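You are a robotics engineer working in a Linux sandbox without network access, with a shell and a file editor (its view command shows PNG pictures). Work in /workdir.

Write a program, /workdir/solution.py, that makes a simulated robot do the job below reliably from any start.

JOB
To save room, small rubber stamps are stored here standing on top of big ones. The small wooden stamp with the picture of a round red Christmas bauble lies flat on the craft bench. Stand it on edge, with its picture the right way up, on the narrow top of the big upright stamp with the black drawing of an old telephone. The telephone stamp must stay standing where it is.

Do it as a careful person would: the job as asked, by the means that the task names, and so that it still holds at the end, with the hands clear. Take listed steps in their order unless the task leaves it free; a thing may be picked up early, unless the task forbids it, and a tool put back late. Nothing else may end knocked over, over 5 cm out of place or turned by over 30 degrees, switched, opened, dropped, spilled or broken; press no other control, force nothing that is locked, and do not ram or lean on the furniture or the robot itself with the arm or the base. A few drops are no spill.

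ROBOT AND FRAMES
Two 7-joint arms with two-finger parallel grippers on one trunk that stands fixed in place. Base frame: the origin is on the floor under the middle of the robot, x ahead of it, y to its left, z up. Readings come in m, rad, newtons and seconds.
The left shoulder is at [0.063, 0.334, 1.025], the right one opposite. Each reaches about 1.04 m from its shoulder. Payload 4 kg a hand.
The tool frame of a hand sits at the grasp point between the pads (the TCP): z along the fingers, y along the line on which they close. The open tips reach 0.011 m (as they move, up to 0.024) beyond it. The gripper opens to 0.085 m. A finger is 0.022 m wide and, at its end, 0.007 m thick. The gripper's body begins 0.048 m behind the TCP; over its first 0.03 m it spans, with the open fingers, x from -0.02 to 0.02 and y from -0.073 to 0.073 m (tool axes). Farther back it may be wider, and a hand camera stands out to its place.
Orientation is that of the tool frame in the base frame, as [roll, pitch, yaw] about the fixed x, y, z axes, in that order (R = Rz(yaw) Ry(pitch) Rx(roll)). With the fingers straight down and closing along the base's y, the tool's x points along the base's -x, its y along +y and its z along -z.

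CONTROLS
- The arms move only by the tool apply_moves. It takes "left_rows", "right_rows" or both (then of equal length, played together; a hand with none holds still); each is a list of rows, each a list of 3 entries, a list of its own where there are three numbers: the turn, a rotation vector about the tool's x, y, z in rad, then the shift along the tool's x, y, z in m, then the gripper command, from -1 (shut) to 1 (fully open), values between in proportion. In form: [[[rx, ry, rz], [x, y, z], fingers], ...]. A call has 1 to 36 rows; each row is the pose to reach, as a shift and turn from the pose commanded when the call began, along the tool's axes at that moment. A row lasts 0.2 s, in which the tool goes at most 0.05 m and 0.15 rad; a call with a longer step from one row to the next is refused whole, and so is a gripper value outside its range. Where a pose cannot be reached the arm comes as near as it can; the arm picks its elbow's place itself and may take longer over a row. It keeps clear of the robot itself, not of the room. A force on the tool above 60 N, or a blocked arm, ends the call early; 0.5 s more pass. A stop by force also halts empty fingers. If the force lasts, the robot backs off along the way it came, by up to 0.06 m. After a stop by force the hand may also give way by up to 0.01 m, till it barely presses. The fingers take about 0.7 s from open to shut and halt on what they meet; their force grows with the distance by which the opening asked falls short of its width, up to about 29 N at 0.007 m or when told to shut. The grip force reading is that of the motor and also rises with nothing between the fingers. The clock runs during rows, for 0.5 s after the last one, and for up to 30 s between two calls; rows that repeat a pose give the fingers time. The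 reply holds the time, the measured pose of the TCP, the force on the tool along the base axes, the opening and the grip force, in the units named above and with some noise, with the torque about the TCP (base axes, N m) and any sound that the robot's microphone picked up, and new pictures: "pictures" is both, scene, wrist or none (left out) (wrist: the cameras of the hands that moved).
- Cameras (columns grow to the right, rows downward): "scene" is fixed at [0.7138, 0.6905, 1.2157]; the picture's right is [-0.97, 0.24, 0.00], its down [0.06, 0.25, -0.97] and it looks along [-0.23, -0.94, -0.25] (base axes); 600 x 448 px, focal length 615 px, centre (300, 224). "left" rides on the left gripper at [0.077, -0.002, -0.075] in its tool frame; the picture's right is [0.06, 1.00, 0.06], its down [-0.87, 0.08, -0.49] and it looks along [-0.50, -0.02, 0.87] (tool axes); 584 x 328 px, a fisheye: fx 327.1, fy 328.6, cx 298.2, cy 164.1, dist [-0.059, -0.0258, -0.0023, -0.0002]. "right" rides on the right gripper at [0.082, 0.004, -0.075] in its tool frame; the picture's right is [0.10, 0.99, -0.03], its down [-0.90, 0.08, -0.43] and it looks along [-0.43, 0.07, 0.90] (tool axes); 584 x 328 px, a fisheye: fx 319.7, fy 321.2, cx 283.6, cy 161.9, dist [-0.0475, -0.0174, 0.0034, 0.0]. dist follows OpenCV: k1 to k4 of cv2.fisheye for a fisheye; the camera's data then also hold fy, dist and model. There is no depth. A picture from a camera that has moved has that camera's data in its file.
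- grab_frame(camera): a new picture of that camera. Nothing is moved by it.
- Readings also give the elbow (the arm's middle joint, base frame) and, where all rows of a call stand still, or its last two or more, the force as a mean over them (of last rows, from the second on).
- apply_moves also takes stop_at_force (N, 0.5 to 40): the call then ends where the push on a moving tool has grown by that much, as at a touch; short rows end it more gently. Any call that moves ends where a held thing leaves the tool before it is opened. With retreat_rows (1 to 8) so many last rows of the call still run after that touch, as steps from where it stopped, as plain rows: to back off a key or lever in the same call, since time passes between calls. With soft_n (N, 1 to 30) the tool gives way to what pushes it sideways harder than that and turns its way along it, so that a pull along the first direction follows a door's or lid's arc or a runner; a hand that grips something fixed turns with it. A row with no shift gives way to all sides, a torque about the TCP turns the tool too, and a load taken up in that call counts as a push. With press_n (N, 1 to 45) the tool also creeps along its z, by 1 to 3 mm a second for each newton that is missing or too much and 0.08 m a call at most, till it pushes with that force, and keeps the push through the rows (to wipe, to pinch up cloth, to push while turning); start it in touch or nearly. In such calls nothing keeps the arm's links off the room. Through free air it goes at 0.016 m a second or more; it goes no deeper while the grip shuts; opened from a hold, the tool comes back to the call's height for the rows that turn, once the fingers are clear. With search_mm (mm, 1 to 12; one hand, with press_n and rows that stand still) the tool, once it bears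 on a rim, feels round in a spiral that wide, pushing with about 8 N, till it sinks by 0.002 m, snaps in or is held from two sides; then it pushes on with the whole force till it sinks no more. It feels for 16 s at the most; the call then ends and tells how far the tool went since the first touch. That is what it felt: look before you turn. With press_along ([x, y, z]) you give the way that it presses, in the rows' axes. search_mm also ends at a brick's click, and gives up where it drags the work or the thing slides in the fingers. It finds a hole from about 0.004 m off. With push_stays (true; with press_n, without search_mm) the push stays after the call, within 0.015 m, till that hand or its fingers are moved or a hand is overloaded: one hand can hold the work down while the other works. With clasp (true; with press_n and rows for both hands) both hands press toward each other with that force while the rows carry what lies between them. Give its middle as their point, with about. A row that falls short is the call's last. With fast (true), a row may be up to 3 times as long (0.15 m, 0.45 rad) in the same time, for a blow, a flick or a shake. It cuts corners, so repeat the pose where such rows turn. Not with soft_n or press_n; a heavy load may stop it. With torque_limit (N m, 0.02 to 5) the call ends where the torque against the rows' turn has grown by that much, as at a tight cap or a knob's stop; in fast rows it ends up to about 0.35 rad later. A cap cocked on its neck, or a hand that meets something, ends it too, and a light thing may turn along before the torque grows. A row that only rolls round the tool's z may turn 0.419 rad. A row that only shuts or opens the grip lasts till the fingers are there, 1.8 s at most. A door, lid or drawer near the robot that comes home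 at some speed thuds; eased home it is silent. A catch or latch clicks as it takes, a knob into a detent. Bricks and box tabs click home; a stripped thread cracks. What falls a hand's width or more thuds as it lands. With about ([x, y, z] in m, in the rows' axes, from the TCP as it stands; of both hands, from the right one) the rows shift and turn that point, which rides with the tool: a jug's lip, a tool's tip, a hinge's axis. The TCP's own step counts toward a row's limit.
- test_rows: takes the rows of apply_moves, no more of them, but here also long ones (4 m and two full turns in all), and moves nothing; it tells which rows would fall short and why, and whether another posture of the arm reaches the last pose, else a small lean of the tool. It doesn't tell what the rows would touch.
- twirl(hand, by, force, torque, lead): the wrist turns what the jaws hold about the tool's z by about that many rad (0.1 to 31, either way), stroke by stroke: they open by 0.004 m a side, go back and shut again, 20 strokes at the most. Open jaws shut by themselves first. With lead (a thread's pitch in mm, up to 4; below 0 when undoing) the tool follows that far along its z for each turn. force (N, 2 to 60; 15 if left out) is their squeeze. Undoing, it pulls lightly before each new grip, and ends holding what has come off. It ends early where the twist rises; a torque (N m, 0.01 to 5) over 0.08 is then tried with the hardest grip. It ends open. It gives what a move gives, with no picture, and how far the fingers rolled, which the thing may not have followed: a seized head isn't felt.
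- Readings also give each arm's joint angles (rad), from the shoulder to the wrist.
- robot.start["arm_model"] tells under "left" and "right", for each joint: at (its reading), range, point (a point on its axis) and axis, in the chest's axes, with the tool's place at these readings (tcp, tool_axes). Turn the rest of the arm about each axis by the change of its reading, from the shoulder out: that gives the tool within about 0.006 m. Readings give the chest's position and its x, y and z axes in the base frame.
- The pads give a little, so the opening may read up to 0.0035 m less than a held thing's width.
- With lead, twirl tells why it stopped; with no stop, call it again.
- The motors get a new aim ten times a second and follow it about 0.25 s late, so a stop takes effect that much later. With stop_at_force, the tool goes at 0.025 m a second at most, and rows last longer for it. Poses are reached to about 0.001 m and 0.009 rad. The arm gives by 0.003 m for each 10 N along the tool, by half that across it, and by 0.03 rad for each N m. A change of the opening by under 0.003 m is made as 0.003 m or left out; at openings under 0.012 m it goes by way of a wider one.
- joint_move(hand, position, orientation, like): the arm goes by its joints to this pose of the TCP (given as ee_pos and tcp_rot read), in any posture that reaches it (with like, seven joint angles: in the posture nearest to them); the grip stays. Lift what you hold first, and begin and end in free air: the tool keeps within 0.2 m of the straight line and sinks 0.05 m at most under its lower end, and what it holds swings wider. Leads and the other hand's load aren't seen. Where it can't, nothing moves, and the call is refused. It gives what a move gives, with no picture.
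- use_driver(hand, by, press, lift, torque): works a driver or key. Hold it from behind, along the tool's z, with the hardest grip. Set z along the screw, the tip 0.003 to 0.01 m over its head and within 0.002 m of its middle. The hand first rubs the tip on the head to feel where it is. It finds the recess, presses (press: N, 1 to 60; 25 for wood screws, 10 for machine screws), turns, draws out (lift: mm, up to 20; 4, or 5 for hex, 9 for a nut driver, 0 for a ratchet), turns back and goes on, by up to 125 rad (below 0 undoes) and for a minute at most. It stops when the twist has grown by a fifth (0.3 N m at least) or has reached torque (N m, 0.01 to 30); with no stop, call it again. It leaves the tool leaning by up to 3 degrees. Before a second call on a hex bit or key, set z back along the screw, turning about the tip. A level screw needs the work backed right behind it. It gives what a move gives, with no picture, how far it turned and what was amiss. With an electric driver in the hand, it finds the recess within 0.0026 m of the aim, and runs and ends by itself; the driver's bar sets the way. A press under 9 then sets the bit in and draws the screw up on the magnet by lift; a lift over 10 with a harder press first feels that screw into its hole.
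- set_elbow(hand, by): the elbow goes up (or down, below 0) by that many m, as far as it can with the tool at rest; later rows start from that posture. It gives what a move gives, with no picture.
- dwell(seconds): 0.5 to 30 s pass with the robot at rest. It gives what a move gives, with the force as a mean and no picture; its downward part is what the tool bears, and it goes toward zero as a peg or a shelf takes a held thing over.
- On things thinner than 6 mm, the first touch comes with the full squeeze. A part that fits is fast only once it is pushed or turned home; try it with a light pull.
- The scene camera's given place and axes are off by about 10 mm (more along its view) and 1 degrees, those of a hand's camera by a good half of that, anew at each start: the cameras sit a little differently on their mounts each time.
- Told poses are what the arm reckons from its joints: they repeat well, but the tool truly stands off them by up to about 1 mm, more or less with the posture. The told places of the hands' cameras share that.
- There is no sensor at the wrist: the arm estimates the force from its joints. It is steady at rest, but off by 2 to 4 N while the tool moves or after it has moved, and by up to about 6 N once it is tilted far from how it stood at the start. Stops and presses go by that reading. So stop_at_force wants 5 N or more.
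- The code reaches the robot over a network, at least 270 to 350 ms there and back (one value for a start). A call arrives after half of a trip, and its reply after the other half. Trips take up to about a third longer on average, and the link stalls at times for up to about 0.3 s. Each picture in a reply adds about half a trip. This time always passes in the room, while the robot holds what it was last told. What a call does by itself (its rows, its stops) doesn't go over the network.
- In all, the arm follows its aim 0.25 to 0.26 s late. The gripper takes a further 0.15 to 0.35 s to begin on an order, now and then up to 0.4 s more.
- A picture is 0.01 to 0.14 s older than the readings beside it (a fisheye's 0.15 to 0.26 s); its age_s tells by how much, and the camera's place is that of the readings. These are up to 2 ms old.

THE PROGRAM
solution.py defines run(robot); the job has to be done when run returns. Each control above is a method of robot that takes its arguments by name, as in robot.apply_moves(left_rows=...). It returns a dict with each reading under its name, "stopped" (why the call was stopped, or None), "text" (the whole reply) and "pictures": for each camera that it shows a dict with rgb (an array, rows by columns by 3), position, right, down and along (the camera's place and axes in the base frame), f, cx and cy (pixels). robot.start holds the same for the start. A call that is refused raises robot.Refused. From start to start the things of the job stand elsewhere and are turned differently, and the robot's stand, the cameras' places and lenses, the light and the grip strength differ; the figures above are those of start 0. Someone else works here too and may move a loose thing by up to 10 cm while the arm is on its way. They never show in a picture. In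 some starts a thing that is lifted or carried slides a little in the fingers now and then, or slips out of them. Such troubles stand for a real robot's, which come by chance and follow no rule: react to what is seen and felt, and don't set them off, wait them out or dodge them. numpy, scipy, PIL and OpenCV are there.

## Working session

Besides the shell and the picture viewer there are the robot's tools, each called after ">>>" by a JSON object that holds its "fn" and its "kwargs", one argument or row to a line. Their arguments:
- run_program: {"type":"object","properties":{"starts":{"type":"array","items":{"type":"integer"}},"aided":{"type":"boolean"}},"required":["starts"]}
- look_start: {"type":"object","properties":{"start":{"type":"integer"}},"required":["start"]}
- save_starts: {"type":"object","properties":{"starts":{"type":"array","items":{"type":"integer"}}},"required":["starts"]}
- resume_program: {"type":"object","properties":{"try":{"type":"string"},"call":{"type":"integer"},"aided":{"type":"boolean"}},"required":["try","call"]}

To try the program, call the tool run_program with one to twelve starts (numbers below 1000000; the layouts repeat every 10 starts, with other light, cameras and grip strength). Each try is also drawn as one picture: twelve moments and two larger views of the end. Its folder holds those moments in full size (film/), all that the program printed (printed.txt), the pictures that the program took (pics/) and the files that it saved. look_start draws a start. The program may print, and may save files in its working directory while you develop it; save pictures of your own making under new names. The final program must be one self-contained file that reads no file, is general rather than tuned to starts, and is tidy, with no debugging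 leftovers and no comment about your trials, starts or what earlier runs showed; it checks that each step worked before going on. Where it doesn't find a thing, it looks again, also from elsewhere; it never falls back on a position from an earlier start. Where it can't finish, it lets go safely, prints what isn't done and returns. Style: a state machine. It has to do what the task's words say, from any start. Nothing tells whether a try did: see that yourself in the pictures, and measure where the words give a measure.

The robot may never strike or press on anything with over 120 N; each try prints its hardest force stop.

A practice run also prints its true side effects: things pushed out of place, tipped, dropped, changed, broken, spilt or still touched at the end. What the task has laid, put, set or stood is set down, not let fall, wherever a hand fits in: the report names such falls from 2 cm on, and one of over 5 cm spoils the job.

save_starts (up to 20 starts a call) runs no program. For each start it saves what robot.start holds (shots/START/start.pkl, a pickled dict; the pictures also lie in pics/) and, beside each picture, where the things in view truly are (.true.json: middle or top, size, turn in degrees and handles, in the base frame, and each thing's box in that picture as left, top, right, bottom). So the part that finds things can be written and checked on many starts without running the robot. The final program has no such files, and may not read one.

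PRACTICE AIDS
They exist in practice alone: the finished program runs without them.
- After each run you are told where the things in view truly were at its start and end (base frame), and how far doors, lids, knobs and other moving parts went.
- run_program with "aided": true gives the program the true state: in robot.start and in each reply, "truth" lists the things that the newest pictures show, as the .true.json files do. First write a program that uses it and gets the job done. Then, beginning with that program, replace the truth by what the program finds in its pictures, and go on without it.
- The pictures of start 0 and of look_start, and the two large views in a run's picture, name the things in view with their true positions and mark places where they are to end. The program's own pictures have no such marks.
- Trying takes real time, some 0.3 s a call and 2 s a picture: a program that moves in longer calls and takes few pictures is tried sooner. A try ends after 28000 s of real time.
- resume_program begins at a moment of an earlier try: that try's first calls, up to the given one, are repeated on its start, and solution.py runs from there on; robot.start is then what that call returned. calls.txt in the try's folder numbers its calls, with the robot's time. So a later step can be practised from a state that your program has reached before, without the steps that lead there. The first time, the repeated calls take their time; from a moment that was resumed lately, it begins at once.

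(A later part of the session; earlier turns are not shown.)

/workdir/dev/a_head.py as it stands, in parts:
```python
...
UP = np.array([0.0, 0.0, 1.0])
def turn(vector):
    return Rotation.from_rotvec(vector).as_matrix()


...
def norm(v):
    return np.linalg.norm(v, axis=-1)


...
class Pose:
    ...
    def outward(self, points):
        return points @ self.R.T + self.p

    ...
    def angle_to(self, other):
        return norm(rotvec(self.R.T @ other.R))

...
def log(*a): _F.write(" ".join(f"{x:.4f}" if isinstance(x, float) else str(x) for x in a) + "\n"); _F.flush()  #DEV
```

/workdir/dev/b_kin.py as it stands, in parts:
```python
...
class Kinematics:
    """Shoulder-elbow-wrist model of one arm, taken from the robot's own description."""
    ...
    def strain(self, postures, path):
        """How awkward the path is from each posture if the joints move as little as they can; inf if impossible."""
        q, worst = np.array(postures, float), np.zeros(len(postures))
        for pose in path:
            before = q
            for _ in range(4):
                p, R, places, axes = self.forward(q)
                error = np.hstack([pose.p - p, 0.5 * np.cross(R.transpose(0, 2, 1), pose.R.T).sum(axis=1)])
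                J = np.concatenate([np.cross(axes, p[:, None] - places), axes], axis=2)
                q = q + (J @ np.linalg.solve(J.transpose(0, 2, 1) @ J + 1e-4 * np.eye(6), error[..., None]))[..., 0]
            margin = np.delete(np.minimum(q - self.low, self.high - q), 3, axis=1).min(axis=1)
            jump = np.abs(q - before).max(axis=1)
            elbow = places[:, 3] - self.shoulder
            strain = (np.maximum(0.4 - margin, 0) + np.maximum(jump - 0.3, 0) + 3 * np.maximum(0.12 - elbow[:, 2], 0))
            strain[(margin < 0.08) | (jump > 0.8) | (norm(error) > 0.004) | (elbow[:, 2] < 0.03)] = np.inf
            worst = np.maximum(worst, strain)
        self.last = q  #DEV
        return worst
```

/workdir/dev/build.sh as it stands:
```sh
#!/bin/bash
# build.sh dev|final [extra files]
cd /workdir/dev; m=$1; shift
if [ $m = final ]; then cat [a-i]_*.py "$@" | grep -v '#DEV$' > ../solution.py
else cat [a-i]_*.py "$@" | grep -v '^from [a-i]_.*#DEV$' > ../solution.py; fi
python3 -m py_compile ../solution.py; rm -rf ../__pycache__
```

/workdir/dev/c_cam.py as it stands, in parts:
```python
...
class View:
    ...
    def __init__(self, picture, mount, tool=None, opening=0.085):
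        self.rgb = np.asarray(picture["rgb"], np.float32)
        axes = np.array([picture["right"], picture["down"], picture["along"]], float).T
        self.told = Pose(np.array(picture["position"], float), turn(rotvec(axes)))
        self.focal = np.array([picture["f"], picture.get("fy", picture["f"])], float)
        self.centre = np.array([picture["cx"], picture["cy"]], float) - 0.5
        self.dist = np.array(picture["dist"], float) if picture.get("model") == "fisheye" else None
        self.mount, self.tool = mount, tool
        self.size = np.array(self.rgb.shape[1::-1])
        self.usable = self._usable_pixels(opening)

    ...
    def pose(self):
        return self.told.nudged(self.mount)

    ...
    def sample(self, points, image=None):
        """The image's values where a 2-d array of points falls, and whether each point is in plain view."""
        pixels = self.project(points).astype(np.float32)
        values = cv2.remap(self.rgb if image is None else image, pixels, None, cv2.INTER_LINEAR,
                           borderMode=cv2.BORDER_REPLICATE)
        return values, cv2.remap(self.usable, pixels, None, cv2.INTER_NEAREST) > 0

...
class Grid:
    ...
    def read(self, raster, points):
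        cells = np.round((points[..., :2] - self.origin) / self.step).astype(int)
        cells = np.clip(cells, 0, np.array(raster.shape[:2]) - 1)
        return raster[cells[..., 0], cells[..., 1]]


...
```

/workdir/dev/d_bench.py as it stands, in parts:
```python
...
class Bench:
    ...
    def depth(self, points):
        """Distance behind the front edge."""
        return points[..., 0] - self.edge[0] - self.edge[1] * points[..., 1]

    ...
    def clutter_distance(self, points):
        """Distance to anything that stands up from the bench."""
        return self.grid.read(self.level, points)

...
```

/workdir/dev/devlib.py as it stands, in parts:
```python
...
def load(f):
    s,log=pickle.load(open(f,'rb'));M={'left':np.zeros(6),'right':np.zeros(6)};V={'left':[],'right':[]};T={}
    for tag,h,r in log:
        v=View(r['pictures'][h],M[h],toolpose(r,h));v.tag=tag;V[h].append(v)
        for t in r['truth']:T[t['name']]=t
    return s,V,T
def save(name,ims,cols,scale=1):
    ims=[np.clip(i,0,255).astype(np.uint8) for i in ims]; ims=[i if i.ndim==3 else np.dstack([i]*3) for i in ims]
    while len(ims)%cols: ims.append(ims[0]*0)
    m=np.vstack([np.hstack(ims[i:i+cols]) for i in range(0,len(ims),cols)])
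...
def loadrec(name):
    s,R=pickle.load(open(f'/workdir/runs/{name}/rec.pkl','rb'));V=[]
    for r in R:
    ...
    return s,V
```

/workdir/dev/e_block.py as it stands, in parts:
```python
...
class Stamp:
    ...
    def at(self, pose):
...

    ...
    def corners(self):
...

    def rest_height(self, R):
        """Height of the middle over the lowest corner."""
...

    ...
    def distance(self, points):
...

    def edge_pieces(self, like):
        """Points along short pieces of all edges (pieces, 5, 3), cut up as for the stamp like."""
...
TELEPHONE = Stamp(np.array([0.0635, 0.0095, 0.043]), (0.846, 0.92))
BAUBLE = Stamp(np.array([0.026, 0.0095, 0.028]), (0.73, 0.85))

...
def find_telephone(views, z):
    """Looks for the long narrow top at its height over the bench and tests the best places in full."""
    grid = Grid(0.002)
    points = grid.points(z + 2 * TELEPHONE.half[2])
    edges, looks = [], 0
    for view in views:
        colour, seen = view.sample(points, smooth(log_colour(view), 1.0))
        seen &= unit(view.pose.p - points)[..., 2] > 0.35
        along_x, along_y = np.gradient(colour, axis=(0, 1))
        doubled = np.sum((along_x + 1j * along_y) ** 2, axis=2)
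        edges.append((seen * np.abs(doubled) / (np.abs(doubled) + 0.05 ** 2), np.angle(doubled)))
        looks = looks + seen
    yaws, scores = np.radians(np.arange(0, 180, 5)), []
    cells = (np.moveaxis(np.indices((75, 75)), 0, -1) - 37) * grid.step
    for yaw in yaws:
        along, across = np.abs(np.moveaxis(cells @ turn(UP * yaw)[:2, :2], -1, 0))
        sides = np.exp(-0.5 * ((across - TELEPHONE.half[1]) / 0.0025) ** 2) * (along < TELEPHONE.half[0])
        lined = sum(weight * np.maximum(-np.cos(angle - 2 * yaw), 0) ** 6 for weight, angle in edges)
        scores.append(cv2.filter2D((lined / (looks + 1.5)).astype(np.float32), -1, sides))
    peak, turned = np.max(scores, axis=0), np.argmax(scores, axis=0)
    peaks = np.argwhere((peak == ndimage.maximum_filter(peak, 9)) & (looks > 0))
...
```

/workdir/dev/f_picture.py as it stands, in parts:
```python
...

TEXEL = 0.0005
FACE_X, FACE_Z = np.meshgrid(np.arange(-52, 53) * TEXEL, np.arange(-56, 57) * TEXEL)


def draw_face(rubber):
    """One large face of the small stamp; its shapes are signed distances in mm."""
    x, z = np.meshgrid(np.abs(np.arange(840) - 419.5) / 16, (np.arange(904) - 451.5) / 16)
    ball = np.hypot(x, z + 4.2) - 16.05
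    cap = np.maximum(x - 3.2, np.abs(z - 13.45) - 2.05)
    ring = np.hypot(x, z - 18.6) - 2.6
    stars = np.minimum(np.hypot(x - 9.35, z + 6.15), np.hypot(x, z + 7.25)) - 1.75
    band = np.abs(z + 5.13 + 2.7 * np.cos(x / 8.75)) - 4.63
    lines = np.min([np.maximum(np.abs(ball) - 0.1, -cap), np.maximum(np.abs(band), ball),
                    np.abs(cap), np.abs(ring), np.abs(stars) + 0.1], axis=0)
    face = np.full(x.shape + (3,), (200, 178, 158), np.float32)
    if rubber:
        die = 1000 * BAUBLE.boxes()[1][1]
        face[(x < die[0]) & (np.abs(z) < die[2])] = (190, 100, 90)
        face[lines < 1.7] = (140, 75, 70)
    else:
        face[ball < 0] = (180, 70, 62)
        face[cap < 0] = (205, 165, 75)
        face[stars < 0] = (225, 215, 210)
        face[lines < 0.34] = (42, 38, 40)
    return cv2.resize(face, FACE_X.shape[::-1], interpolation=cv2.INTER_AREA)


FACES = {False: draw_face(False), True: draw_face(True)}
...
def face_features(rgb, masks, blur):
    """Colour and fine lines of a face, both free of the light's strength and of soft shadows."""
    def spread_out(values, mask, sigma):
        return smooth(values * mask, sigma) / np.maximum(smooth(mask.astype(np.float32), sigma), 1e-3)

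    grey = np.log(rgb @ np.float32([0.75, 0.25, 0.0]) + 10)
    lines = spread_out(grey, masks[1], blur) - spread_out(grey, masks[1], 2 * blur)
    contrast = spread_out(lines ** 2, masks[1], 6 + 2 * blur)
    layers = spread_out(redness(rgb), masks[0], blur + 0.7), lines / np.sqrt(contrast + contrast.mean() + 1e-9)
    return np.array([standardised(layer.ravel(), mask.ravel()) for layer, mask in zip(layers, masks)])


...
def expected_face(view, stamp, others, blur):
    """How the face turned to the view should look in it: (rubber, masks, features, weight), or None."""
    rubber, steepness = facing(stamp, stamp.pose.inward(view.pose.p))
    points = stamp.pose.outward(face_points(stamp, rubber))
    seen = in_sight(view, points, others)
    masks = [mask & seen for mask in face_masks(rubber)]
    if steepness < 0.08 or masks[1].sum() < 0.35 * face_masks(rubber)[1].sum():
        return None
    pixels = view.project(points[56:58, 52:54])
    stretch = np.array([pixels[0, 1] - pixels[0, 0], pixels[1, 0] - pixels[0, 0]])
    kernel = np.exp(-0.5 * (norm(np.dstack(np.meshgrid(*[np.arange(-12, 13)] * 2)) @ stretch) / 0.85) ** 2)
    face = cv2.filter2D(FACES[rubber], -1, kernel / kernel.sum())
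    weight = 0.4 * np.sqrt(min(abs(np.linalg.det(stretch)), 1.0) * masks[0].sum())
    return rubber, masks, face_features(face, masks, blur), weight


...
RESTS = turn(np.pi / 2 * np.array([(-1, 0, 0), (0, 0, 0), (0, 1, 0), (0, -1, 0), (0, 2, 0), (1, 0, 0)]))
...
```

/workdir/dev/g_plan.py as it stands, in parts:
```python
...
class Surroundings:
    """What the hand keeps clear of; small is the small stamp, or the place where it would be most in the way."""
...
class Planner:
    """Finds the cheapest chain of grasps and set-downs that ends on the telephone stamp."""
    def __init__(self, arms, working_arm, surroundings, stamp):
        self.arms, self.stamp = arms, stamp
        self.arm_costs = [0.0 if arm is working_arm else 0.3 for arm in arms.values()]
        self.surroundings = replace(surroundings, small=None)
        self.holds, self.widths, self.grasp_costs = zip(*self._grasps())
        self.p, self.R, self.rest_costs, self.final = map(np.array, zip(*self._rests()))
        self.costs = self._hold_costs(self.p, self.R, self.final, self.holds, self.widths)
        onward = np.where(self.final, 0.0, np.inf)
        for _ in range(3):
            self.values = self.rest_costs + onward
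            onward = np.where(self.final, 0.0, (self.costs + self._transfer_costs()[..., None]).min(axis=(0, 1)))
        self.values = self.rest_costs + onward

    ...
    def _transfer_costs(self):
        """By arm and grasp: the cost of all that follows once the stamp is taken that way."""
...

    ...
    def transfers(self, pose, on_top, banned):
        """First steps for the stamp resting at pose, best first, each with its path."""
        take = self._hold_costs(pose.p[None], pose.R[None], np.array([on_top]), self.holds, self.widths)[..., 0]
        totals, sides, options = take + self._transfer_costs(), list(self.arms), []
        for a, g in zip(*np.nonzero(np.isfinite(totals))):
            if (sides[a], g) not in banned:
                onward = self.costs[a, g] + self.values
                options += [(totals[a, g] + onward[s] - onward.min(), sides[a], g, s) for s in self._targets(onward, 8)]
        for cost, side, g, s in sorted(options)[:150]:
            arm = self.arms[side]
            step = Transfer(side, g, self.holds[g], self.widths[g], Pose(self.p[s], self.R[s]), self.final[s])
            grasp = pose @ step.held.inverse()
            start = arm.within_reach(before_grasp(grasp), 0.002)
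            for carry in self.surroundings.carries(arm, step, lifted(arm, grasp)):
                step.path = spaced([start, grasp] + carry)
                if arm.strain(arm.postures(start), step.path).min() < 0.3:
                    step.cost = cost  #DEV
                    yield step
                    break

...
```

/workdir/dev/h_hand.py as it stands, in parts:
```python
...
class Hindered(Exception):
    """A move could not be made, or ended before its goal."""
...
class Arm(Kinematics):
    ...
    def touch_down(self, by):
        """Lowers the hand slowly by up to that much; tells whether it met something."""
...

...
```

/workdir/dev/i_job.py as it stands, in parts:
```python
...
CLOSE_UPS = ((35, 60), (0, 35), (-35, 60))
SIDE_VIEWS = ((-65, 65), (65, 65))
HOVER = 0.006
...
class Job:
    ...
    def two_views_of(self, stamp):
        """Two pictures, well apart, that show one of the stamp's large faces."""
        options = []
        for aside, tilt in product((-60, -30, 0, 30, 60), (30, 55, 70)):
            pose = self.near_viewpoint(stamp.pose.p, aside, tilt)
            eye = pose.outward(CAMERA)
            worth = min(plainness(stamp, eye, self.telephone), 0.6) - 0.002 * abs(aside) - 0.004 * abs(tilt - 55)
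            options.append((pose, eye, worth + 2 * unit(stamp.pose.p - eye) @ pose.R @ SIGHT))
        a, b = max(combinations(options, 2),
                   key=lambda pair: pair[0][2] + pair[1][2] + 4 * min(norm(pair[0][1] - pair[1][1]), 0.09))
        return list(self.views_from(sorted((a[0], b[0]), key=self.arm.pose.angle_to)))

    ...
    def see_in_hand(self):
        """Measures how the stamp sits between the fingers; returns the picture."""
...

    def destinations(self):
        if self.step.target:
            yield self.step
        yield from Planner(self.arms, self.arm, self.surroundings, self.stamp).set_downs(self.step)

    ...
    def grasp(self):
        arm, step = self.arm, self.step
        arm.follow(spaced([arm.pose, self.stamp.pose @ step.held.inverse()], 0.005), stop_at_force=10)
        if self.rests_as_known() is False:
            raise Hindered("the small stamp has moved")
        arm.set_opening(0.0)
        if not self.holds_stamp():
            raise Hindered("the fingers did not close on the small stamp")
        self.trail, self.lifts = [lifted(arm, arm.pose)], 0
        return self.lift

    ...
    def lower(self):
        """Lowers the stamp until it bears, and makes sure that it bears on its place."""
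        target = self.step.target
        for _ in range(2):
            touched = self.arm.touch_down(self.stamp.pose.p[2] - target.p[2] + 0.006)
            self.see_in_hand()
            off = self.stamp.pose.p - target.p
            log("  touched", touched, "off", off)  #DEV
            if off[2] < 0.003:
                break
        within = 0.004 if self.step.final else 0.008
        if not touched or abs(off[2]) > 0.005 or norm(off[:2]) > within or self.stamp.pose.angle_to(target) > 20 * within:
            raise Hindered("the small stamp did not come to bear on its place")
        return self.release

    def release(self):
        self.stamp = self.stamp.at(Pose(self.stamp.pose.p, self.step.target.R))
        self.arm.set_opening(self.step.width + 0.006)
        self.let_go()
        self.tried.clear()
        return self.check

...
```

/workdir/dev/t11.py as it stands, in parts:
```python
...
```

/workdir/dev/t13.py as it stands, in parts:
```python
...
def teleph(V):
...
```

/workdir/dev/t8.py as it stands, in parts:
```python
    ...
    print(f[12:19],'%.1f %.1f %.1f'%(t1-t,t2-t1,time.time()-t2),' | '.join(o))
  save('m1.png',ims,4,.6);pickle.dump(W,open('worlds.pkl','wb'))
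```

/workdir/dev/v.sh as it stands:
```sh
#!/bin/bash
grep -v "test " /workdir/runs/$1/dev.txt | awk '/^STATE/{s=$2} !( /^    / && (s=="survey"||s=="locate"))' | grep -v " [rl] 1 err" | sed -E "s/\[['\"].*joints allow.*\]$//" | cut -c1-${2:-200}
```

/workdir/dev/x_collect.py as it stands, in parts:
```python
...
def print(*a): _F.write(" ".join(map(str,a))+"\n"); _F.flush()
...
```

```bash
cd /workdir/dev && cat > t14.py <<'EOF'
from t13 import *
s,V=loadrec('007_start13');tel=teleph(V)
save('m1.png',[V[i].rgb for i in (5,13,15,36)],2,1.4)
print(Kinematics(s,'right').low,Kinematics(s,'right').high)
EOF
python3 t14.py; cp f_picture.py /tmp/f0.py; for sg in 0.85 1.2 1.6; do sed "s|@ stretch) / 0.85)|@ stretch) / $sg)|" /tmp/f0.py > f_picture.py; echo == $sg; python3 t13.py 007_start13 '(5,7,13,15,36,38)';  python3 t13.py 006_start11 '(1,5,7)'; done; cp /tmp/f0.py f_picture.py
```

```text
[-3.0543 -2.1991 -3.0543  0.0349 -3.0543 -2.042  -3.0543] [3.0543 2.1991 3.0543 2.5307 3.0543 2.042  3.0543]
== 0.85
start13 5 0.4s True (0.83, [2.2, -2.6, -3.0]) wrong 0 
start13 7 0.5s True (0.86, [3.4, 0.7, -4.2]) wrong 0 
start13 13 2.7s True (0.76, [7.0, -7.1, -9.4]) wrong 0.3 
start13 15 2.6s True (0.83, [3.4, -3.2, -5.4]) wrong 0.29 
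start13 36 1.3s True None wrong 0.3 
start13 38 2.9s True (0.81, [4.4, -3.7, -4.4]) wrong 0.32 
start11 1 0.3s True (0.86, [-0.9, 0.3, -5.2]) wrong 0 
start11 5 0.3s True (0.85, [1.2, -1.5, -3.3]) wrong 0 
start11 7 0.2s True (0.91, [0.9, 2.0, -3.0]) wrong 0 
== 1.2
start13 5 2.4s True (0.7, [1.5, -1.9, -2.2]) wrong 0.25 
start13 7 2.8s True (0.8, [2.9, 0.6, -3.7]) wrong 0.1 
start13 13 2.9s True (0.71, [5.5, -5.9, -7.9]) wrong 0.37 
start13 15 2.8s True (0.81, [3.3, -3.1, -5.3]) wrong 0.33 
start13 36 1.8s True None wrong 0.34 
start13 38 3.2s True (0.82, [4.7, -3.8, -4.7]) wrong 0.4 
start11 1 0.3s True (0.92, [-0.9, 0.4, -5.1]) wrong 0 
start11 5 0.3s True (0.86, [1.4, -1.8, -3.6]) wrong 0 
start11 7 0.2s True (0.97, [0.9, 1.9, -2.8]) wrong 0 
== 1.6
start13 5 1.6s True None wrong 0.19 
start13 7 2.7s True None wrong 0.08 
start13 13 2.9s True None wrong 0.37 
start13 15 2.8s True (0.68, [2.8, -2.9, -4.8]) wrong 0.26 
start13 36 2.2s True None wrong 0.4 
start13 38 3.4s True (0.72, [4.6, -3.8, -4.6]) wrong 0.37 
start11 1 0.3s True (0.83, [-0.8, 0.6, -4.5]) wrong 0 
start11 5 2.1s True (0.72, [1.2, -1.5, -3.4]) wrong 0.22 
start11 7 0.2s True (0.91, [0.7, 1.8, -2.5]) wrong 0 
```

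View /workdir/m1.png

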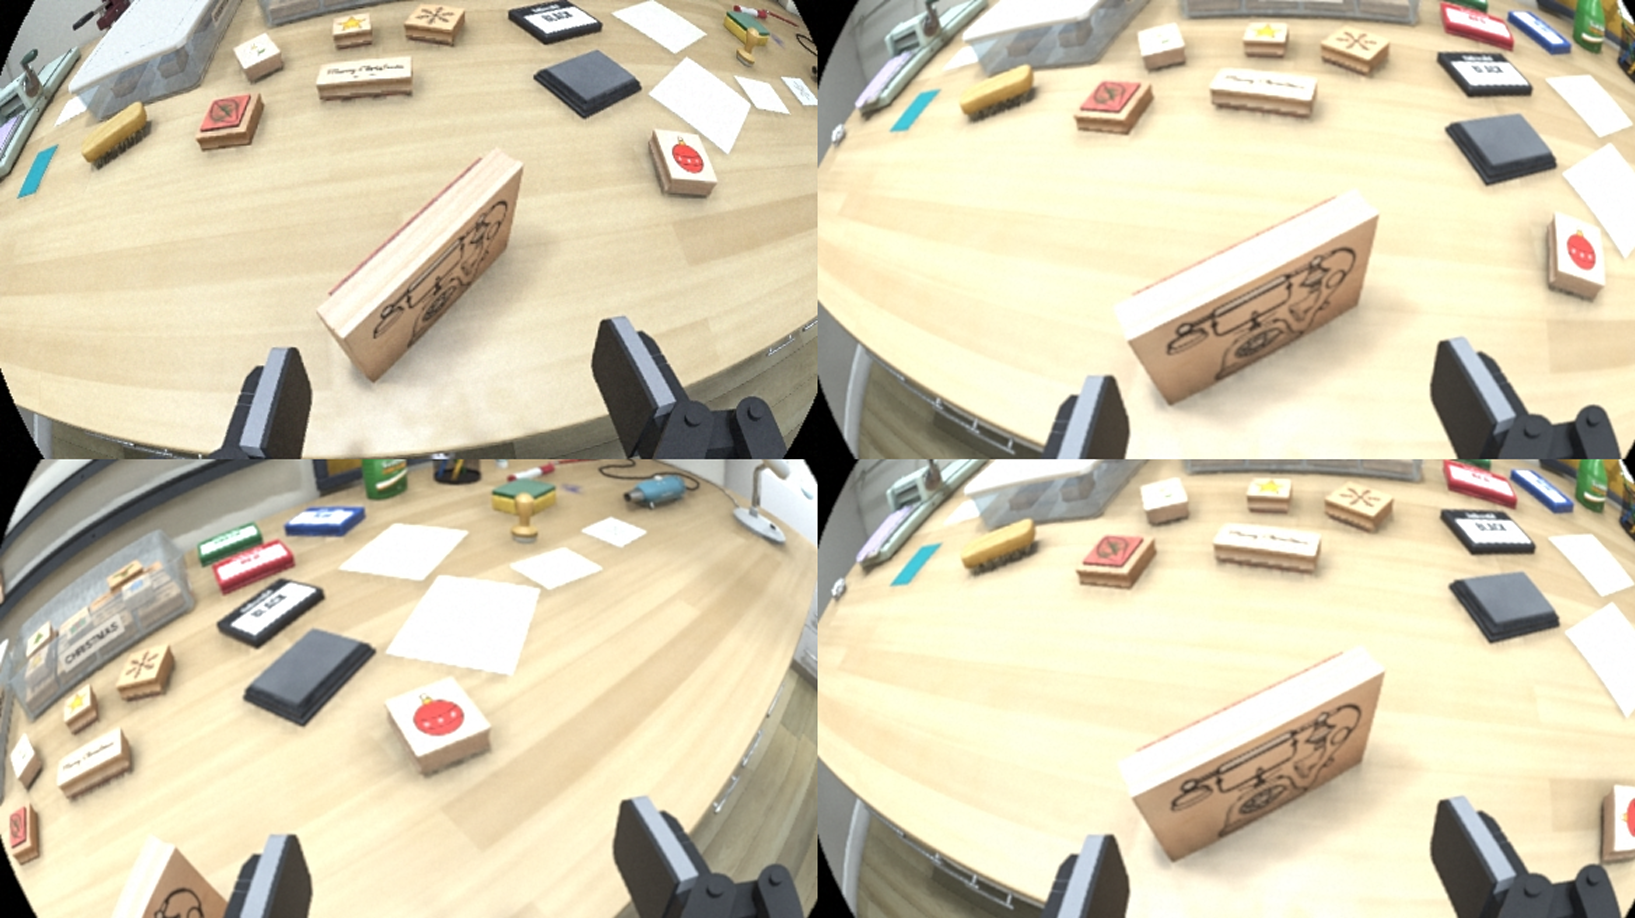

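```bash
cd /workdir/dev && python3 - <<'EOF'
s=open('f_picture.py').read()
s=s.replace('''    kernel = np.exp(-0.5 * (norm(np.dstack(np.meshgrid(*[np.arange(-12, 13)] * 2)) @ stretch) / 0.85) ** 2)
    face = cv2.filter2D(FACES[rubber], -1, kernel / kernel.sum())
    weight = 0.4 * np.sqrt(min(abs(np.linalg.det(stretch)), 1.0) * masks[0].sum())
    return rubber, masks, face_features(face, masks, blur), weight
''','''    looks = []
    for softness in (0.75, 1.15):
        kernel = np.exp(-0.5 * (norm(np.dstack(np.meshgrid(*[np.arange(-12, 13)] * 2)) @ stretch) / softness) ** 2)
        face = cv2.filter2D(FACES[rubber] ** GAMMA, -1, kernel / kernel.sum()) ** (1 / GAMMA)
        looks += [face_features(np.minimum(exposure * face, 255), masks, blur) for exposure in (1.0, 1.55)]
    actual = face_features(view.sample(points)[0], masks, blur)
    weight = 0.4 * np.sqrt(min(abs(np.linalg.det(stretch)), 1.0) * masks[0].sum())
    return rubber, masks, max(looks, key=lambda look: np.sum(look * actual)), weight
''')
s=s.replace('TEXEL = 0.0005\n','TEXEL = 0.0005\nGAMMA = 2.2\n')
s=s.replace('cv2.resize(face, FACE_X.shape[::-1], interpolation=cv2.INTER_AREA)','cv2.resize(face ** GAMMA, FACE_X.shape[::-1], interpolation=cv2.INTER_AREA) ** (1 / GAMMA)')
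s=s.replace('[0.75, 0.25, 0.0]','[0.55, 0.4, 0.05]')
open('f_picture.py','w').write(s)
EOF
(python3 t13.py 007_start13 '(5,7,13,15,36,38)';  python3 t13.py 006_start11 '(1,5,7)';python3 t13.py 006_start14 '(19,20,21,49,52)' 1) & python3 t11.py '006_*' > /tmp/o1; wait; cat /tmp/o1
```

```text
start13 5 0.4s True (0.84, [-1.1, 0.8, 0.7]) wrong 0 
start13 7 0.6s True (0.87, [0.1, -0.4, -0.7]) wrong 0 
start13 13 0.5s True (0.92, [-0.6, -0.6, -1.1]) wrong 0 
start13 15 0.4s True (0.88, [0.5, -1.6, -2.2]) wrong 0 
start13 36 1.7s True None wrong 0.37 
start13 38 0.3s True (0.87, [1.8, -1.9, -1.4]) wrong 0 
start11 1 0.3s True (0.91, [-0.2, 2.3, 1.2]) wrong 0 
start11 5 0.4s True (0.91, [-0.4, 2.1, -0.4]) wrong 0 
start11 7 0.3s True (0.94, [-0.6, 0.4, 0.9]) wrong 0 
start14 19 0.6s True (0.86, [-2.6, -3.8, 1.5]) wrong 0 [0.86]
start14 20 2.0s True (0.83, [-3.0, -1.4, 1.9]) wrong 0.23 [0.83, 0.83, 0.08, 0.23, 0.02, 0.04, -0.05, 0.07]
start14 21 0.3s True (0.84, [-1.0, -3.7, 2.1]) wrong 0 [0.84]
start14 49 2.7s True (0.8, [-3.0, -1.0, 1.2]) wrong 0.47 [0.37, 0.41, 0.28, 0.4, 0.47, 0.2, 0.29, 0.8]
start14 52 1.3s True (0.78, [0.4, 5.0, 13.9]) wrong 0.23 [0.46, 0.78, 0.21, 0.08, 0.23, 0.17, 0.2]
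../runs/006_start10 28 lift [-0.66 -0.04 -1.36  2.08  5.1   0.94] 90
../runs/006_start12 25 lift [-1.12 -0.85 -0.17  1.41  2.27  0.95] 90
../runs/006_start16 16 lower [0.12 0.9  0.83 1.65 3.3  0.96] 2
../runs/006_start17 21 lower [0.32 0.06 0.15 1.48 1.3  0.96] 89
../runs/006_start17 38 lift [-0.87  0.1   0.44  2.08  2.42  0.96] 90
71 [-0.1824 -0.0824 -0.0575  0.1383  0.3477  0.964 ] [0.8006 0.8843 0.7172 0.6699 1.3334 0.0062]
```

```bash
cd /workdir/dev && python3 - <<'EOF'
s=open('b_kin.py').read()
s=s.replace("margin = np.delete(np.minimum(q - self.low, self.high - q), 3, axis=1).min(axis=1)","margin = np.hstack([np.delete(q - self.low, 3, axis=1), self.high - q]).min(axis=1)")
open('b_kin.py','w').write(s)
s=open('g_plan.py').read()
s=s.replace("totals, sides, options = take + self._transfer_costs(), list(self.arms), []","totals, sides, options = take + self._transfer_costs() + self.arm_costs[:, None], list(self.arms), []")
s=s.replace("self.arm_costs = [0.0 if arm is working_arm else 0.3 for arm in arms.values()]","self.arm_costs = np.array([0.0 if arm is working_arm else 0.25 for arm in arms.values()])")
open('g_plan.py','w').write(s)
s=open('i_job.py').read()
s=s.replace("(30, 55, 70)","(30, 50, 62)").replace("0.004 * abs(tilt - 55)","0.006 * abs(tilt - 50)").replace("pair[1][1]), 0.09))","pair[1][1]), 0.08))").replace("SIDE_VIEWS = ((-65, 65), (65, 65))","SIDE_VIEWS = ((-65, 60), (65, 60))")
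open('i_job.py','w').write(s)
s=open('e_block.py').read()
s=s.replace("(0.73, 0.85)","(0.74, 0.86)")
open('e_block.py','w').write(s)
EOF
cat > lint.py <<'EOF'
import ast,builtins,sys
src=open(sys.argv[1]).read();t=ast.parse(src)
defs=set(dir(builtins));used=set();attrs=set();fn=set();stored=set()
for n in ast.walk(t):
    if isinstance(n,(ast.FunctionDef,ast.ClassDef)): defs.add(n.name);fn.add(n.name)
    elif isinstance(n,ast.arg): defs.add(n.arg)
    elif isinstance(n,ast.alias): defs.add(n.asname or n.name);fn.add(n.asname or n.name)
    elif isinstance(n,ast.ExceptHandler) and n.name: defs.add(n.name)
    elif isinstance(n,ast.Name):
        if isinstance(n.ctx,ast.Load): used.add(n.id)
        else: defs.add(n.id);fn.add(n.id)
    elif isinstance(n,ast.Attribute): (attrs if isinstance(n.ctx,ast.Load) else stored).add(n.attr)
print('undefined',used-defs,'unused',(fn|stored)-used-attrs)
print('self attrs never set',{n.attr for n in ast.walk(t) if isinstance(n,ast.Attribute) and isinstance(n.value,ast.Name) and n.value.id in('self','arm','step','stamp','view')}-fn-stored)
print('long',[i+1 for i,l in enumerate(src.split('\n')) if len(l)>120 and not l.endswith('#DEV')])
EOF
./build.sh dev; python3 lint.py ../solution.py
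```

```text
undefined set() unused {'__matmul__', 'size', '_', 'chain'}
self attrs never set set()
long [1567]
```

>>> {"fn": "run_program", "kwargs": {
  "starts": [16,17,21,22,23,24,25,26,27,28,29,30],
  "aided": true
}}

```text
start 16: the program ran to its end; ended at 176 s after 76 calls; force stops 0; side effects: none; picture: runs/008_start16/film.png
truly, at the start (base frame, m): bauble stamp middle [0.726, -0.206, 0.878], turned -110.0 degrees; telephone stamp middle [0.639, 0.079, 0.909], turned -50.0 degrees
truly, at the end (base frame, m): bauble stamp middle [0.639, 0.077, 0.98], turned -49.0 degrees; telephone stamp middle [0.639, 0.079, 0.909], turned -50.0 degrees; greeting stamp middle [0.869, 0.043, 0.878], turned -105.0 degrees; ink pad middle [0.831, -0.161, 0.874], turned -102.0 degrees; leaf stamp middle [0.874, 0.172, 0.878], turned -89.0 degrees
Done: the bauble stamp stands upright on the telephone stamp.

start 17: the program ran to its end; ended at 213 s after 100 calls; force stops 0; side effects: none; picture: runs/008_start17/film.png
truly, at the start (base frame, m): bauble stamp middle [0.814, -0.038, 0.882], turned -77.0 degrees; telephone stamp middle [0.785, 0.161, 0.912], turned 79.0 degrees
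truly, at the end (base frame, m): bauble stamp middle [0.79, 0.161, 0.983], turned -101.0 degrees; telephone stamp middle [0.785, 0.161, 0.912], turned 79.0 degrees; greeting stamp middle [0.911, 0.221, 0.882], turned -119.0 degrees; ink pad middle [0.906, 0.077, 0.878], turned -72.0 degrees; leaf stamp middle [0.899, 0.336, 0.882], turned -122.0 degrees; lamp head middle [0.774, -0.712, 1.063], turned to 0.0 degrees (shut -80.0, open 20.0); star stamp middle [1.013, 0.258, 0.882], turned -138.0 degrees; snowflake stamp middle [1.031, 0.142, 0.882], turned -69.0 degrees; daisy stamp middle [0.999, 0.352, 0.882], turned -76.0 degrees; stamp brush middle [0.889, 0.498, 0.887], turned -88.0 degrees
truly, parts that move: lamp head turns from -80 (shut) to 20 (open) degrees: 0 at the start, 0 to 0 on the way, 0 at the end
Done: the bauble stamp stands upright on the telephone stamp.

start 21: the program ran to its end; ended at 172 s after 75 calls; force stops 0; side effects: none; picture: runs/008_start21/film.png
truly, at the start (base frame, m): bauble stamp middle [0.705, -0.174, 0.862], turned -78.0 degrees; telephone stamp middle [0.687, 0.124, 0.893], turned -26.0 degrees
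truly, at the end (base frame, m): bauble stamp middle [0.687, 0.124, 0.964], turned -25.0 degrees; telephone stamp middle [0.687, 0.124, 0.893], turned -26.0 degrees; greeting stamp middle [0.864, 0.061, 0.862], turned -66.0 degrees; ink pad middle [0.865, -0.122, 0.858], turned -114.0 degrees; leaf stamp middle [0.881, 0.178, 0.862], turned -125.0 degrees; snowflake stamp middle [0.97, -0.039, 0.862], turned -39.0 degrees; star stamp middle [0.975, 0.077, 0.862], turned -80.0 degrees; blank card middle [0.802, -0.3, 0.851], turned -90.0 degrees; daisy stamp middle [0.976, 0.162, 0.862], turned -51.0 degrees; ink pad lid middle [0.956, -0.173, 0.857], turned -109.0 degrees
Done: the bauble stamp stands upright on the telephone stamp.

start 22: the program ran to its end; ended at 153 s after 74 calls; force stops 0; side effects: none; picture: runs/008_start22/film.png
truly, at the start (base frame, m): bauble stamp middle [0.797, -0.199, 0.873], turned -94.0 degrees; telephone stamp middle [0.745, 0.109, 0.904], turned -180.0 degrees
truly, at the end (base frame, m): bauble stamp middle [0.744, 0.113, 0.975], turned 0.0 degrees; telephone stamp middle [0.745, 0.109, 0.904], turned -180.0 degrees; ink pad middle [0.899, -0.097, 0.869], turned -54.0 degrees; greeting stamp middle [0.938, 0.025, 0.873], turned -124.0 degrees; leaf stamp middle [0.938, 0.162, 0.873], turned -29.0 degrees; snowflake stamp middle [1.037, -0.048, 0.873], turned -122.0 degrees; star stamp middle [1.041, 0.051, 0.873], turned -100.0 degrees; blank card middle [0.866, -0.315, 0.862], turned -136.0 degrees; daisy stamp middle [1.061, 0.157, 0.873], turned -68.0 degrees
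Done: the bauble stamp stands upright on the telephone stamp.

start 23: the program ran to its end; ended at 184 s after 85 calls; force stops 0; side effects: none; picture: runs/008_start23/film.png
truly, at the start (base frame, m): bauble stamp middle [0.809, -0.065, 0.866], turned -96.0 degrees; telephone stamp middle [0.711, 0.159, 0.897], turned -45.0 degrees
truly, at the end (base frame, m): bauble stamp middle [0.71, 0.157, 0.968], turned -45.0 degrees; telephone stamp middle [0.711, 0.159, 0.897], turned -45.0 degrees; ink pad middle [0.928, -0.014, 0.862], turned -61.0 degrees; greeting stamp middle [0.931, 0.209, 0.866], turned -91.0 degrees; blank card middle [0.917, -0.168, 0.855], turned -51.0 degrees; leaf stamp middle [0.896, 0.343, 0.866], turned -91.0 degrees
truly, parts that move: lamp head turns from -80 (shut) to 20 (open) degrees: 0 at the start, 0 to 0 on the way, 0 at the end
Setback: the small stamp did not come to bear on its place
Done: the bauble stamp stands upright on the telephone stamp.

start 24: the program ran to its end; ended at 173 s after 75 calls; force stops 0; side effects: none; picture: runs/008_start24/film.png
truly, at the start (base frame, m): bauble stamp middle [0.823, -0.082, 0.873], turned -103.0 degrees; telephone stamp middle [0.726, 0.212, 0.904], turned 167.0 degrees
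truly, at the end (base frame, m): bauble stamp middle [0.727, 0.217, 0.975], turned -13.0 degrees; telephone stamp middle [0.726, 0.212, 0.904], turned 167.0 degrees; greeting stamp middle [0.924, 0.162, 0.873], turned -135.0 degrees; ink pad middle [0.934, -0.046, 0.869], turned -107.0 degrees; leaf stamp middle [0.927, 0.317, 0.873], turned -73.0 degrees; star stamp middle [1.03, 0.198, 0.873], turned -159.0 degrees; snowflake stamp middle [1.051, 0.081, 0.873], turned -112.0 degrees; blank card middle [0.912, -0.217, 0.862], turned -76.0 degrees; ink pad lid middle [1.048, -0.05, 0.867], turned -91.0 degrees; daisy stamp middle [1.026, 0.295, 0.873], turned -119.0 degrees
Done: the bauble stamp stands upright on the telephone stamp.

start 25: the program ran to its end; ended at 163 s after 75 calls; force stops 0; side effects: none; picture: runs/008_start25/film.png
truly, at the start (base frame, m): bauble stamp middle [0.825, -0.123, 0.868], turned -77.0 degrees; telephone stamp middle [0.775, 0.151, 0.899], turned -8.0 degrees
truly, at the end (base frame, m): bauble stamp middle [0.775, 0.151, 0.97], turned -8.0 degrees; telephone stamp middle [0.775, 0.151, 0.899], turned -8.0 degrees; ink pad middle [0.892, -0.029, 0.864], turned -128.0 degrees; greeting stamp middle [0.931, 0.147, 0.868], turned -115.0 degrees; blank card middle [0.955, -0.209, 0.857], turned -90.0 degrees; ink pad lid middle [1.049, -0.054, 0.863], turned -94.0 degrees; snowflake stamp middle [1.053, 0.077, 0.868], turned -72.0 degrees; leaf stamp middle [0.912, 0.27, 0.868], turned -50.0 degrees; star stamp middle [1.037, 0.161, 0.868], turned -134.0 degrees; daisy stamp middle [1.035, 0.28, 0.868], turned -77.0 degrees; let it snow stamp middle [1.158, 0.056, 0.872], turned -88.0 degrees
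Done: the bauble stamp stands upright on the telephone stamp.

start 26: the program ran to its end; ended at 174 s after 75 calls; force stops 0; side effects: none; picture: runs/008_start26/film.png
truly, at the start (base frame, m): bauble stamp middle [0.726, -0.206, 0.878], turned -110.0 degrees; telephone stamp middle [0.639, 0.079, 0.909], turned -50.0 degrees
truly, at the end (base frame, m): bauble stamp middle [0.638, 0.078, 0.98], turned -50.0 degrees; telephone stamp middle [0.639, 0.079, 0.909], turned -50.0 degrees; greeting stamp middle [0.869, 0.043, 0.878], turned -105.0 degrees; ink pad middle [0.831, -0.161, 0.874], turned -102.0 degrees; leaf stamp middle [0.874, 0.172, 0.878], turned -89.0 degrees
Done: the bauble stamp stands upright on the telephone stamp.

start 27: the program ran to its end; ended at 295 s after 146 calls; force stops 0; side effects: none; picture: runs/008_start27/film.png
truly, at the start (base frame, m): bauble stamp middle [0.814, -0.038, 0.882], turned -77.0 degrees; telephone stamp middle [0.785, 0.161, 0.912], turned 79.0 degrees
truly, at the end (base frame, m): bauble stamp middle [0.79, 0.161, 0.983], turned -102.0 degrees; telephone stamp middle [0.785, 0.161, 0.912], turned 79.0 degrees; greeting stamp middle [0.911, 0.221, 0.882], turned -119.0 degrees; ink pad middle [0.906, 0.077, 0.878], turned -72.0 degrees; leaf stamp middle [0.899, 0.336, 0.882], turned -122.0 degrees; lamp head middle [0.774, -0.712, 1.063], turned to 0.0 degrees (shut -80.0, open 20.0); star stamp middle [1.013, 0.258, 0.882], turned -138.0 degrees; snowflake stamp middle [1.031, 0.142, 0.882], turned -69.0 degrees; daisy stamp middle [0.999, 0.352, 0.882], turned -76.0 degrees; stamp brush middle [0.889, 0.498, 0.887], turned -88.0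 degrees
truly, parts that move: lamp head turns from -80 (shut) to 20 (open) degrees: 0 at the start, 0 to 0 on the way, 0 at the end
Setback: stopped in row 5 (left hand): the held thing left the tool; the commanded pose is now the measured one
Setback: stopped in row 7 (left hand): the held thing left the tool; the commanded pose is now the measured one
Done: the bauble stamp stands upright on the telephone stamp.

start 28: the program ran to its end; ended at 176 s after 75 calls; force stops 0; side effects: none; picture: runs/008_start28/film.png
truly, at the start (base frame, m): bauble stamp middle [0.802, -0.168, 0.863], turned -110.0 degrees; telephone stamp middle [0.714, 0.051, 0.894], turned 81.0 degrees
truly, at the end (base frame, m): bauble stamp middle [0.718, 0.049, 0.965], turned -99.0 degrees; telephone stamp middle [0.714, 0.051, 0.894], turned 81.0 degrees; greeting stamp middle [0.929, 0.072, 0.863], turned -106.0 degrees; ink pad middle [0.899, -0.063, 0.859], turned -119.0 degrees; leaf stamp middle [0.907, 0.215, 0.863], turned -134.0 degrees
Done: the bauble stamp stands upright on the telephone stamp.

start 29: the program ran to its end; ended at 233 s after 101 calls; force stops 0; side effects: none; picture: runs/008_start29/film.png
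truly, at the start (base frame, m): bauble stamp middle [0.787, -0.221, 0.863], turned -103.0 degrees; telephone stamp middle [0.798, 0.022, 0.894], turned 34.0 degrees
truly, at the end (base frame, m): bauble stamp middle [0.8, 0.019, 0.965], turned -147.0 degrees; telephone stamp middle [0.798, 0.022, 0.894], turned 34.0 degrees; leaf stamp middle [0.927, 0.165, 0.863], turned -72.0 degrees; greeting stamp middle [0.933, 0.015, 0.863], turned -136.0 degrees; stamp brush middle [0.951, 0.34, 0.868], turned -67.0 degrees; star stamp middle [1.03, 0.048, 0.863], turned -111.0 degrees; daisy stamp middle [1.044, 0.141, 0.863], turned -89.0 degrees; ink pad middle [0.931, -0.138, 0.859], turned -110.0 degrees; snowflake stamp middle [1.043, -0.041, 0.863], turned -86.0 degrees; button stamp middle [1.083, 0.286, 0.867], turned 5.0 degrees
Done: the bauble stamp stands upright on the telephone stamp.

start 30: the program ran to its end; ended at 224 s after 101 calls; force stops 0; side effects: none; picture: runs/008_start30/film.png
truly, at the start (base frame, m): bauble stamp middle [0.754, -0.077, 0.875], turned -80.0 degrees; telephone stamp middle [0.718, 0.132, 0.906], turned 31.0 degrees
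truly, at the end (base frame, m): bauble stamp middle [0.721, 0.128, 0.977], turned -149.0 degrees; telephone stamp middle [0.718, 0.132, 0.906], turned 31.0 degrees; leaf stamp middle [0.845, 0.311, 0.875], turned -123.0 degrees; greeting stamp middle [0.862, 0.171, 0.875], turned -115.0 degrees; lamp head middle [0.709, -0.739, 1.056], turned to 0.0 degrees (shut -80.0, open 20.0); stamp brush middle [0.818, 0.479, 0.88], turned -51.0 degrees; star stamp middle [0.952, 0.22, 0.875], turned -57.0 degrees; ink pad middle [0.872, 0.03, 0.871], turned -108.0 degrees; daisy stamp middle [0.965, 0.321, 0.875], turned -47.0 degrees; snowflake stamp middle [0.977, 0.117, 0.875], turned -94.0 degrees; button stamp middle [0.974, 0.455, 0.879], turned 11.0 degrees
truly, parts that move: lamp head turns from -80 (shut) to 20 (open) degrees: 0 at the start, 0 to 0 on the way, 0 at the end
Done: the bauble stamp stands upright on the telephone stamp.
```

```bash
cd /workdir/dev && ./v.sh 008_start23 230 | grep -B14 -A12 SETBACK; cat > stat.sh <<'EOF'
#!/bin/bash
cd /workdir/runs
f() { grep -h "$1" $R/dev.txt | grep -o "score [0-9.-]*" | awk '{print $2}' | sort -n | tr '\n' ' ' | awk -v n="$1" '{print n, "n="NF, "low:", $1,$2,$3,$4, "median", $(int(NF/2)+1)}'; }
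R=$1
for k in "tel now" "^   \[.*tel" located glimpse resting held; do f "$k"; done
grep -h "^tel" $R/dev.txt | awk '{print $2}' | tr -d '[(,' | sort -n | head -5 | tr '\n' ' '; echo
grep -h "touched" $R/dev.txt | awk '{print $2}' | sort | uniq -c
grep -c "NO WAY\|NO POST\|REFUSED" $R/dev.txt | grep -v ":0"
EOF
chmod +x stat.sh; ./stat.sh '008*'
```

```text
    76.3000 r 3 err [0.  0.2 0.1] 0.0020 F [-1.5, 0.4, 0.5] w 0.0518  
STATE lift right cpu 14.6
    77.9000 r 4 err [ 0.4 -0.3 -0.2] 0.0000 F [-3.1, -0.1, -1.6] w 0.0518  
  held [ 0.4  0.1 -0.2] [0.1 0.6 0.3] [10] bau [ 0.8087 -0.0662  0.9035] yaw -96.5 tilt 89.3 w 52.8 score 0.96 | ERR [-1.3 -1.2 -2.5] true -97.0 90
STATE carry right cpu 14.8
    84.2000 r 19 err [-0.1 -0.5  0.5] 0.0080 F [0.6, -0.7, -1.4] w 0.0518  
STATE aim right cpu 14.8
  held [-0.1  0.1 -0. ] [-0.  -0.5 -0. ] [11] bau [ 0.7198 -0.0904  0.9071] yaw -0.1 tilt 90.1 w 52.8 score 0.97 | ERR [-0.2 -1.4 -2.9] true 0.0 90
    88.2000 r 9 err [ 0.7  0.2 -0.5] 0.0040 F [-0.2, -1.9, 0.4] w 0.0518  
  held [-0.  -0.2  0. ] [0.2 0.1 0.1] [12] bau [ 0.7204 -0.0899  0.8726] yaw -0.1 tilt 90.0 w 52.8 score 0.97 | ERR [-0.6 -0.9 -2.4] true 0.0 90
STATE lower right cpu 15.3
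    95.2000 r 24 err [0.  0.5 2.9] 0.0050 F [0.0, -0.1, 5.1] w 0.0518  
  held [ 0.  -0.  -0.1] [ 0.1 -0.1  0.1] [13] bau [ 0.7205 -0.0892  0.8636] yaw 0.0 tilt 90.0 w 52.8 score 0.97 | ERR [-0.5 -1.2 -2.4] true 0.0 90
  touched False off [ 0.0006  0.0008 -0.003 ]
SETBACK the small stamp did not come to bear on its place [ 0.7206 -0.0959  0.8767]
STATE recover right cpu 15.5
    98.0000 r 3 err [0. 0. 0.] 0.0000 F [0.3, 0.2, 5.2] w 0.0518  
STATE lift right cpu 15.5
    99.3000 r 2 err [-0.4 -0.6 -2.6] 0.0070 F [0.5, -2.3, -1.4] w 0.0518  
  held [-0.2 -0.1  0. ] [-0.   0.2 -0. ] [14] bau [ 0.7201 -0.0901  0.8809] yaw -0.0 tilt 90.2 w 52.8 score 0.97 | ERR [ 0.1 -1.1 -3.1] true 0.0 91
STATE carry right cpu 15.7
    106.9000 r 16 err [ 0.3 -0.3 -1.5] 0.0050 F [0.9, 0.3, -0.8] w 0.0518  
STATE aim right cpu 17.6
  held [ 0.6  0.2 -0. ] [-0.2 -0.2 -0.1] [15] bau [ 0.7206 -0.27    0.906 ] yaw 0.3 tilt 90.1 w 52.8 score 0.97 | ERR [-0.4 -1.  -2. ] true 0.0 90
    110.8000 r 9 err [0.5 0.6 0.6] 0.0070 F [-0.7, -1.7, 0.8] w 0.0518  
  held [-0.2 -0.2 -0. ] [ 0.   0.  -0.2] [16] bau [ 0.7204 -0.2695  0.8732] yaw -0.2 tilt 90.1 w 52.8 score 0.97 | ERR [-0.6 -0.5 -2.8] true 0.0 90
STATE lower right cpu 18.0
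tel now n=12 low: 0.29 0.33 0.34 0.35 median 0.39
^   [.*tel n=16 low: 0.46 0.47 0.48 0.48 median 0.51
located n=18 low: 0.88 0.89 0.89 0.89 median 0.92
glimpse n=18 low: 0.79 0.79 0.79 0.86 median 0.91
resting n=88 low: 0.90 0.91 0.92 0.93 median 0.96
held n=103 low: 0.95 0.96 0.96 0.96 median 0.97
0.26 0.27 0.29 0.31 0.35 
      1 False
     24 Trueawk: warning: escape sequence `\[' treated as plain `['
```

```bash
cd /workdir/dev && python3 - <<'EOF'
s=open('i_job.py').read()
a=s.index('        target = self.step.target\n        for _ in range(2):');b=s.index('    def release(')
s=s[:a]+'''        target, within = self.step.target, 0.004 if self.step.final else 0.008
        for deepest, highest in ((0.006, 0.003), (0.01, 0.006)):
            touched = self.arm.touch_down(self.stamp.pose.p[2] - target.p[2] + deepest)
            self.see_in_hand()
            off = self.stamp.pose.p - target.p
            log("  touched", touched, "off", off)  #DEV
            if norm(off[:2]) > within or self.stamp.pose.angle_to(target) > 20 * within:
                break
            if touched and off[2] < highest:
                return self.release
        raise Hindered("the small stamp did not come to bear on its place")

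'''+s[b:]
s=s.replace('''        self.trail, self.lifts = [lifted''','''        self.gauge()
        self.trail, self.lifts = [lifted''')
s=s.replace('''    def destinations(self):''','''    def gauge(self):
        """Takes the stamp's size as the middle one of three: as drawn, as seen and as felt across a long side."""
        if self.step.width > 0.04:
            seen = self.stamp.half[0] / BAUBLE.half[0]
            felt = seen * self.arm.opening / self.step.width
            self.stamp = replace(self.stamp, half=BAUBLE.half * np.median([1, seen, felt]))

    def destinations(self):''')
open('i_job.py','w').write(s)
s=open('a_head.py').read()
s=s.replace('chain, ','')
open('a_head.py','w').write(s)
s=open('c_cam.py').read()
s=s.replace('        self.size = np.array(self.rgb.shape[1::-1])\n','')
open('c_cam.py','w').write(s)
EOF
cat > t15.py <<'EOF'
from t8 import *
W=pickle.load(open('worlds.pkl','rb'));rng=np.random.default_rng(int(sys.argv[1]));ims=[];OUT=[]
def clear(b,tel):
    P=b.edge_pieces(b).reshape(-1,3);Q=tel.edge_pieces(tel).reshape(-1,3);return min(tel.distance(P).min(),b.distance(Q).min())
for w,(arms,B,tel,b) in enumerate(W):
    for h in arms: arms[h].side=h
    PL=Planner(arms,arms['right'],Surroundings(B,tel),b);n=[0,0];im=np.zeros(B.bare.shape+(3,),np.uint8)+200;im[B.bare==0]=140;im[B.level==0]=60
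    cell=lambda P:np.round((P[...,:2]-B.grid.origin)/.002).astype(np.int32)[...,::-1]
    cv2.fillConvexPoly(im,cv2.convexHull(cell(tel.pose.outward(tel.corners()))),(0,0,255))
    while sum(n)<int(sys.argv[2]):
        R=turn(UP*rng.uniform(0,7))@RESTS[rng.choice(6,p=[.4,.05,.05,.05,.05,.4])]
        p=np.append(tel.pose.p[:2]+rng.uniform(-.15,.15,2),B.z+b.rest_height(R));c=clear(b.at(Pose(p,R)),tel)
        if not .001<c<.07 or B.depth(p)<.01 or B.clutter_distance(p)<.025: continue
        t=time.time();st=next(PL.transfers(Pose(p,R),False,set()),None);n[st is None]+=1
        OUT.append((w,Pose(p,R),st and st.cost))
        cv2.circle(im,tuple(cell(p).tolist()),2,(255,0,0) if st is None else (0,160,0) if st.cost<4.5 else (255,160,0),-1)
    print(w,n,flush=True);c=cell(tel.pose.p);ims.append(im[50:300,c[0]-100:c[0]+100][::-1,::-1])
save('m1.png',ims,5,1.6);pickle.dump(OUT,open('near.pkl','wb'))
EOF
time python3 t15.py 0 40
```

```text
0 [33, 7]
1 [38, 2]
2 [28, 12]
3 [30, 10]
4 [31, 9]
5 [34, 6]
6 [31, 9]
7 [37, 3]
8 [32, 8]
9 [34, 6]
real	1m3.039s
user	1m2.312s
sys	0m0.341s
```

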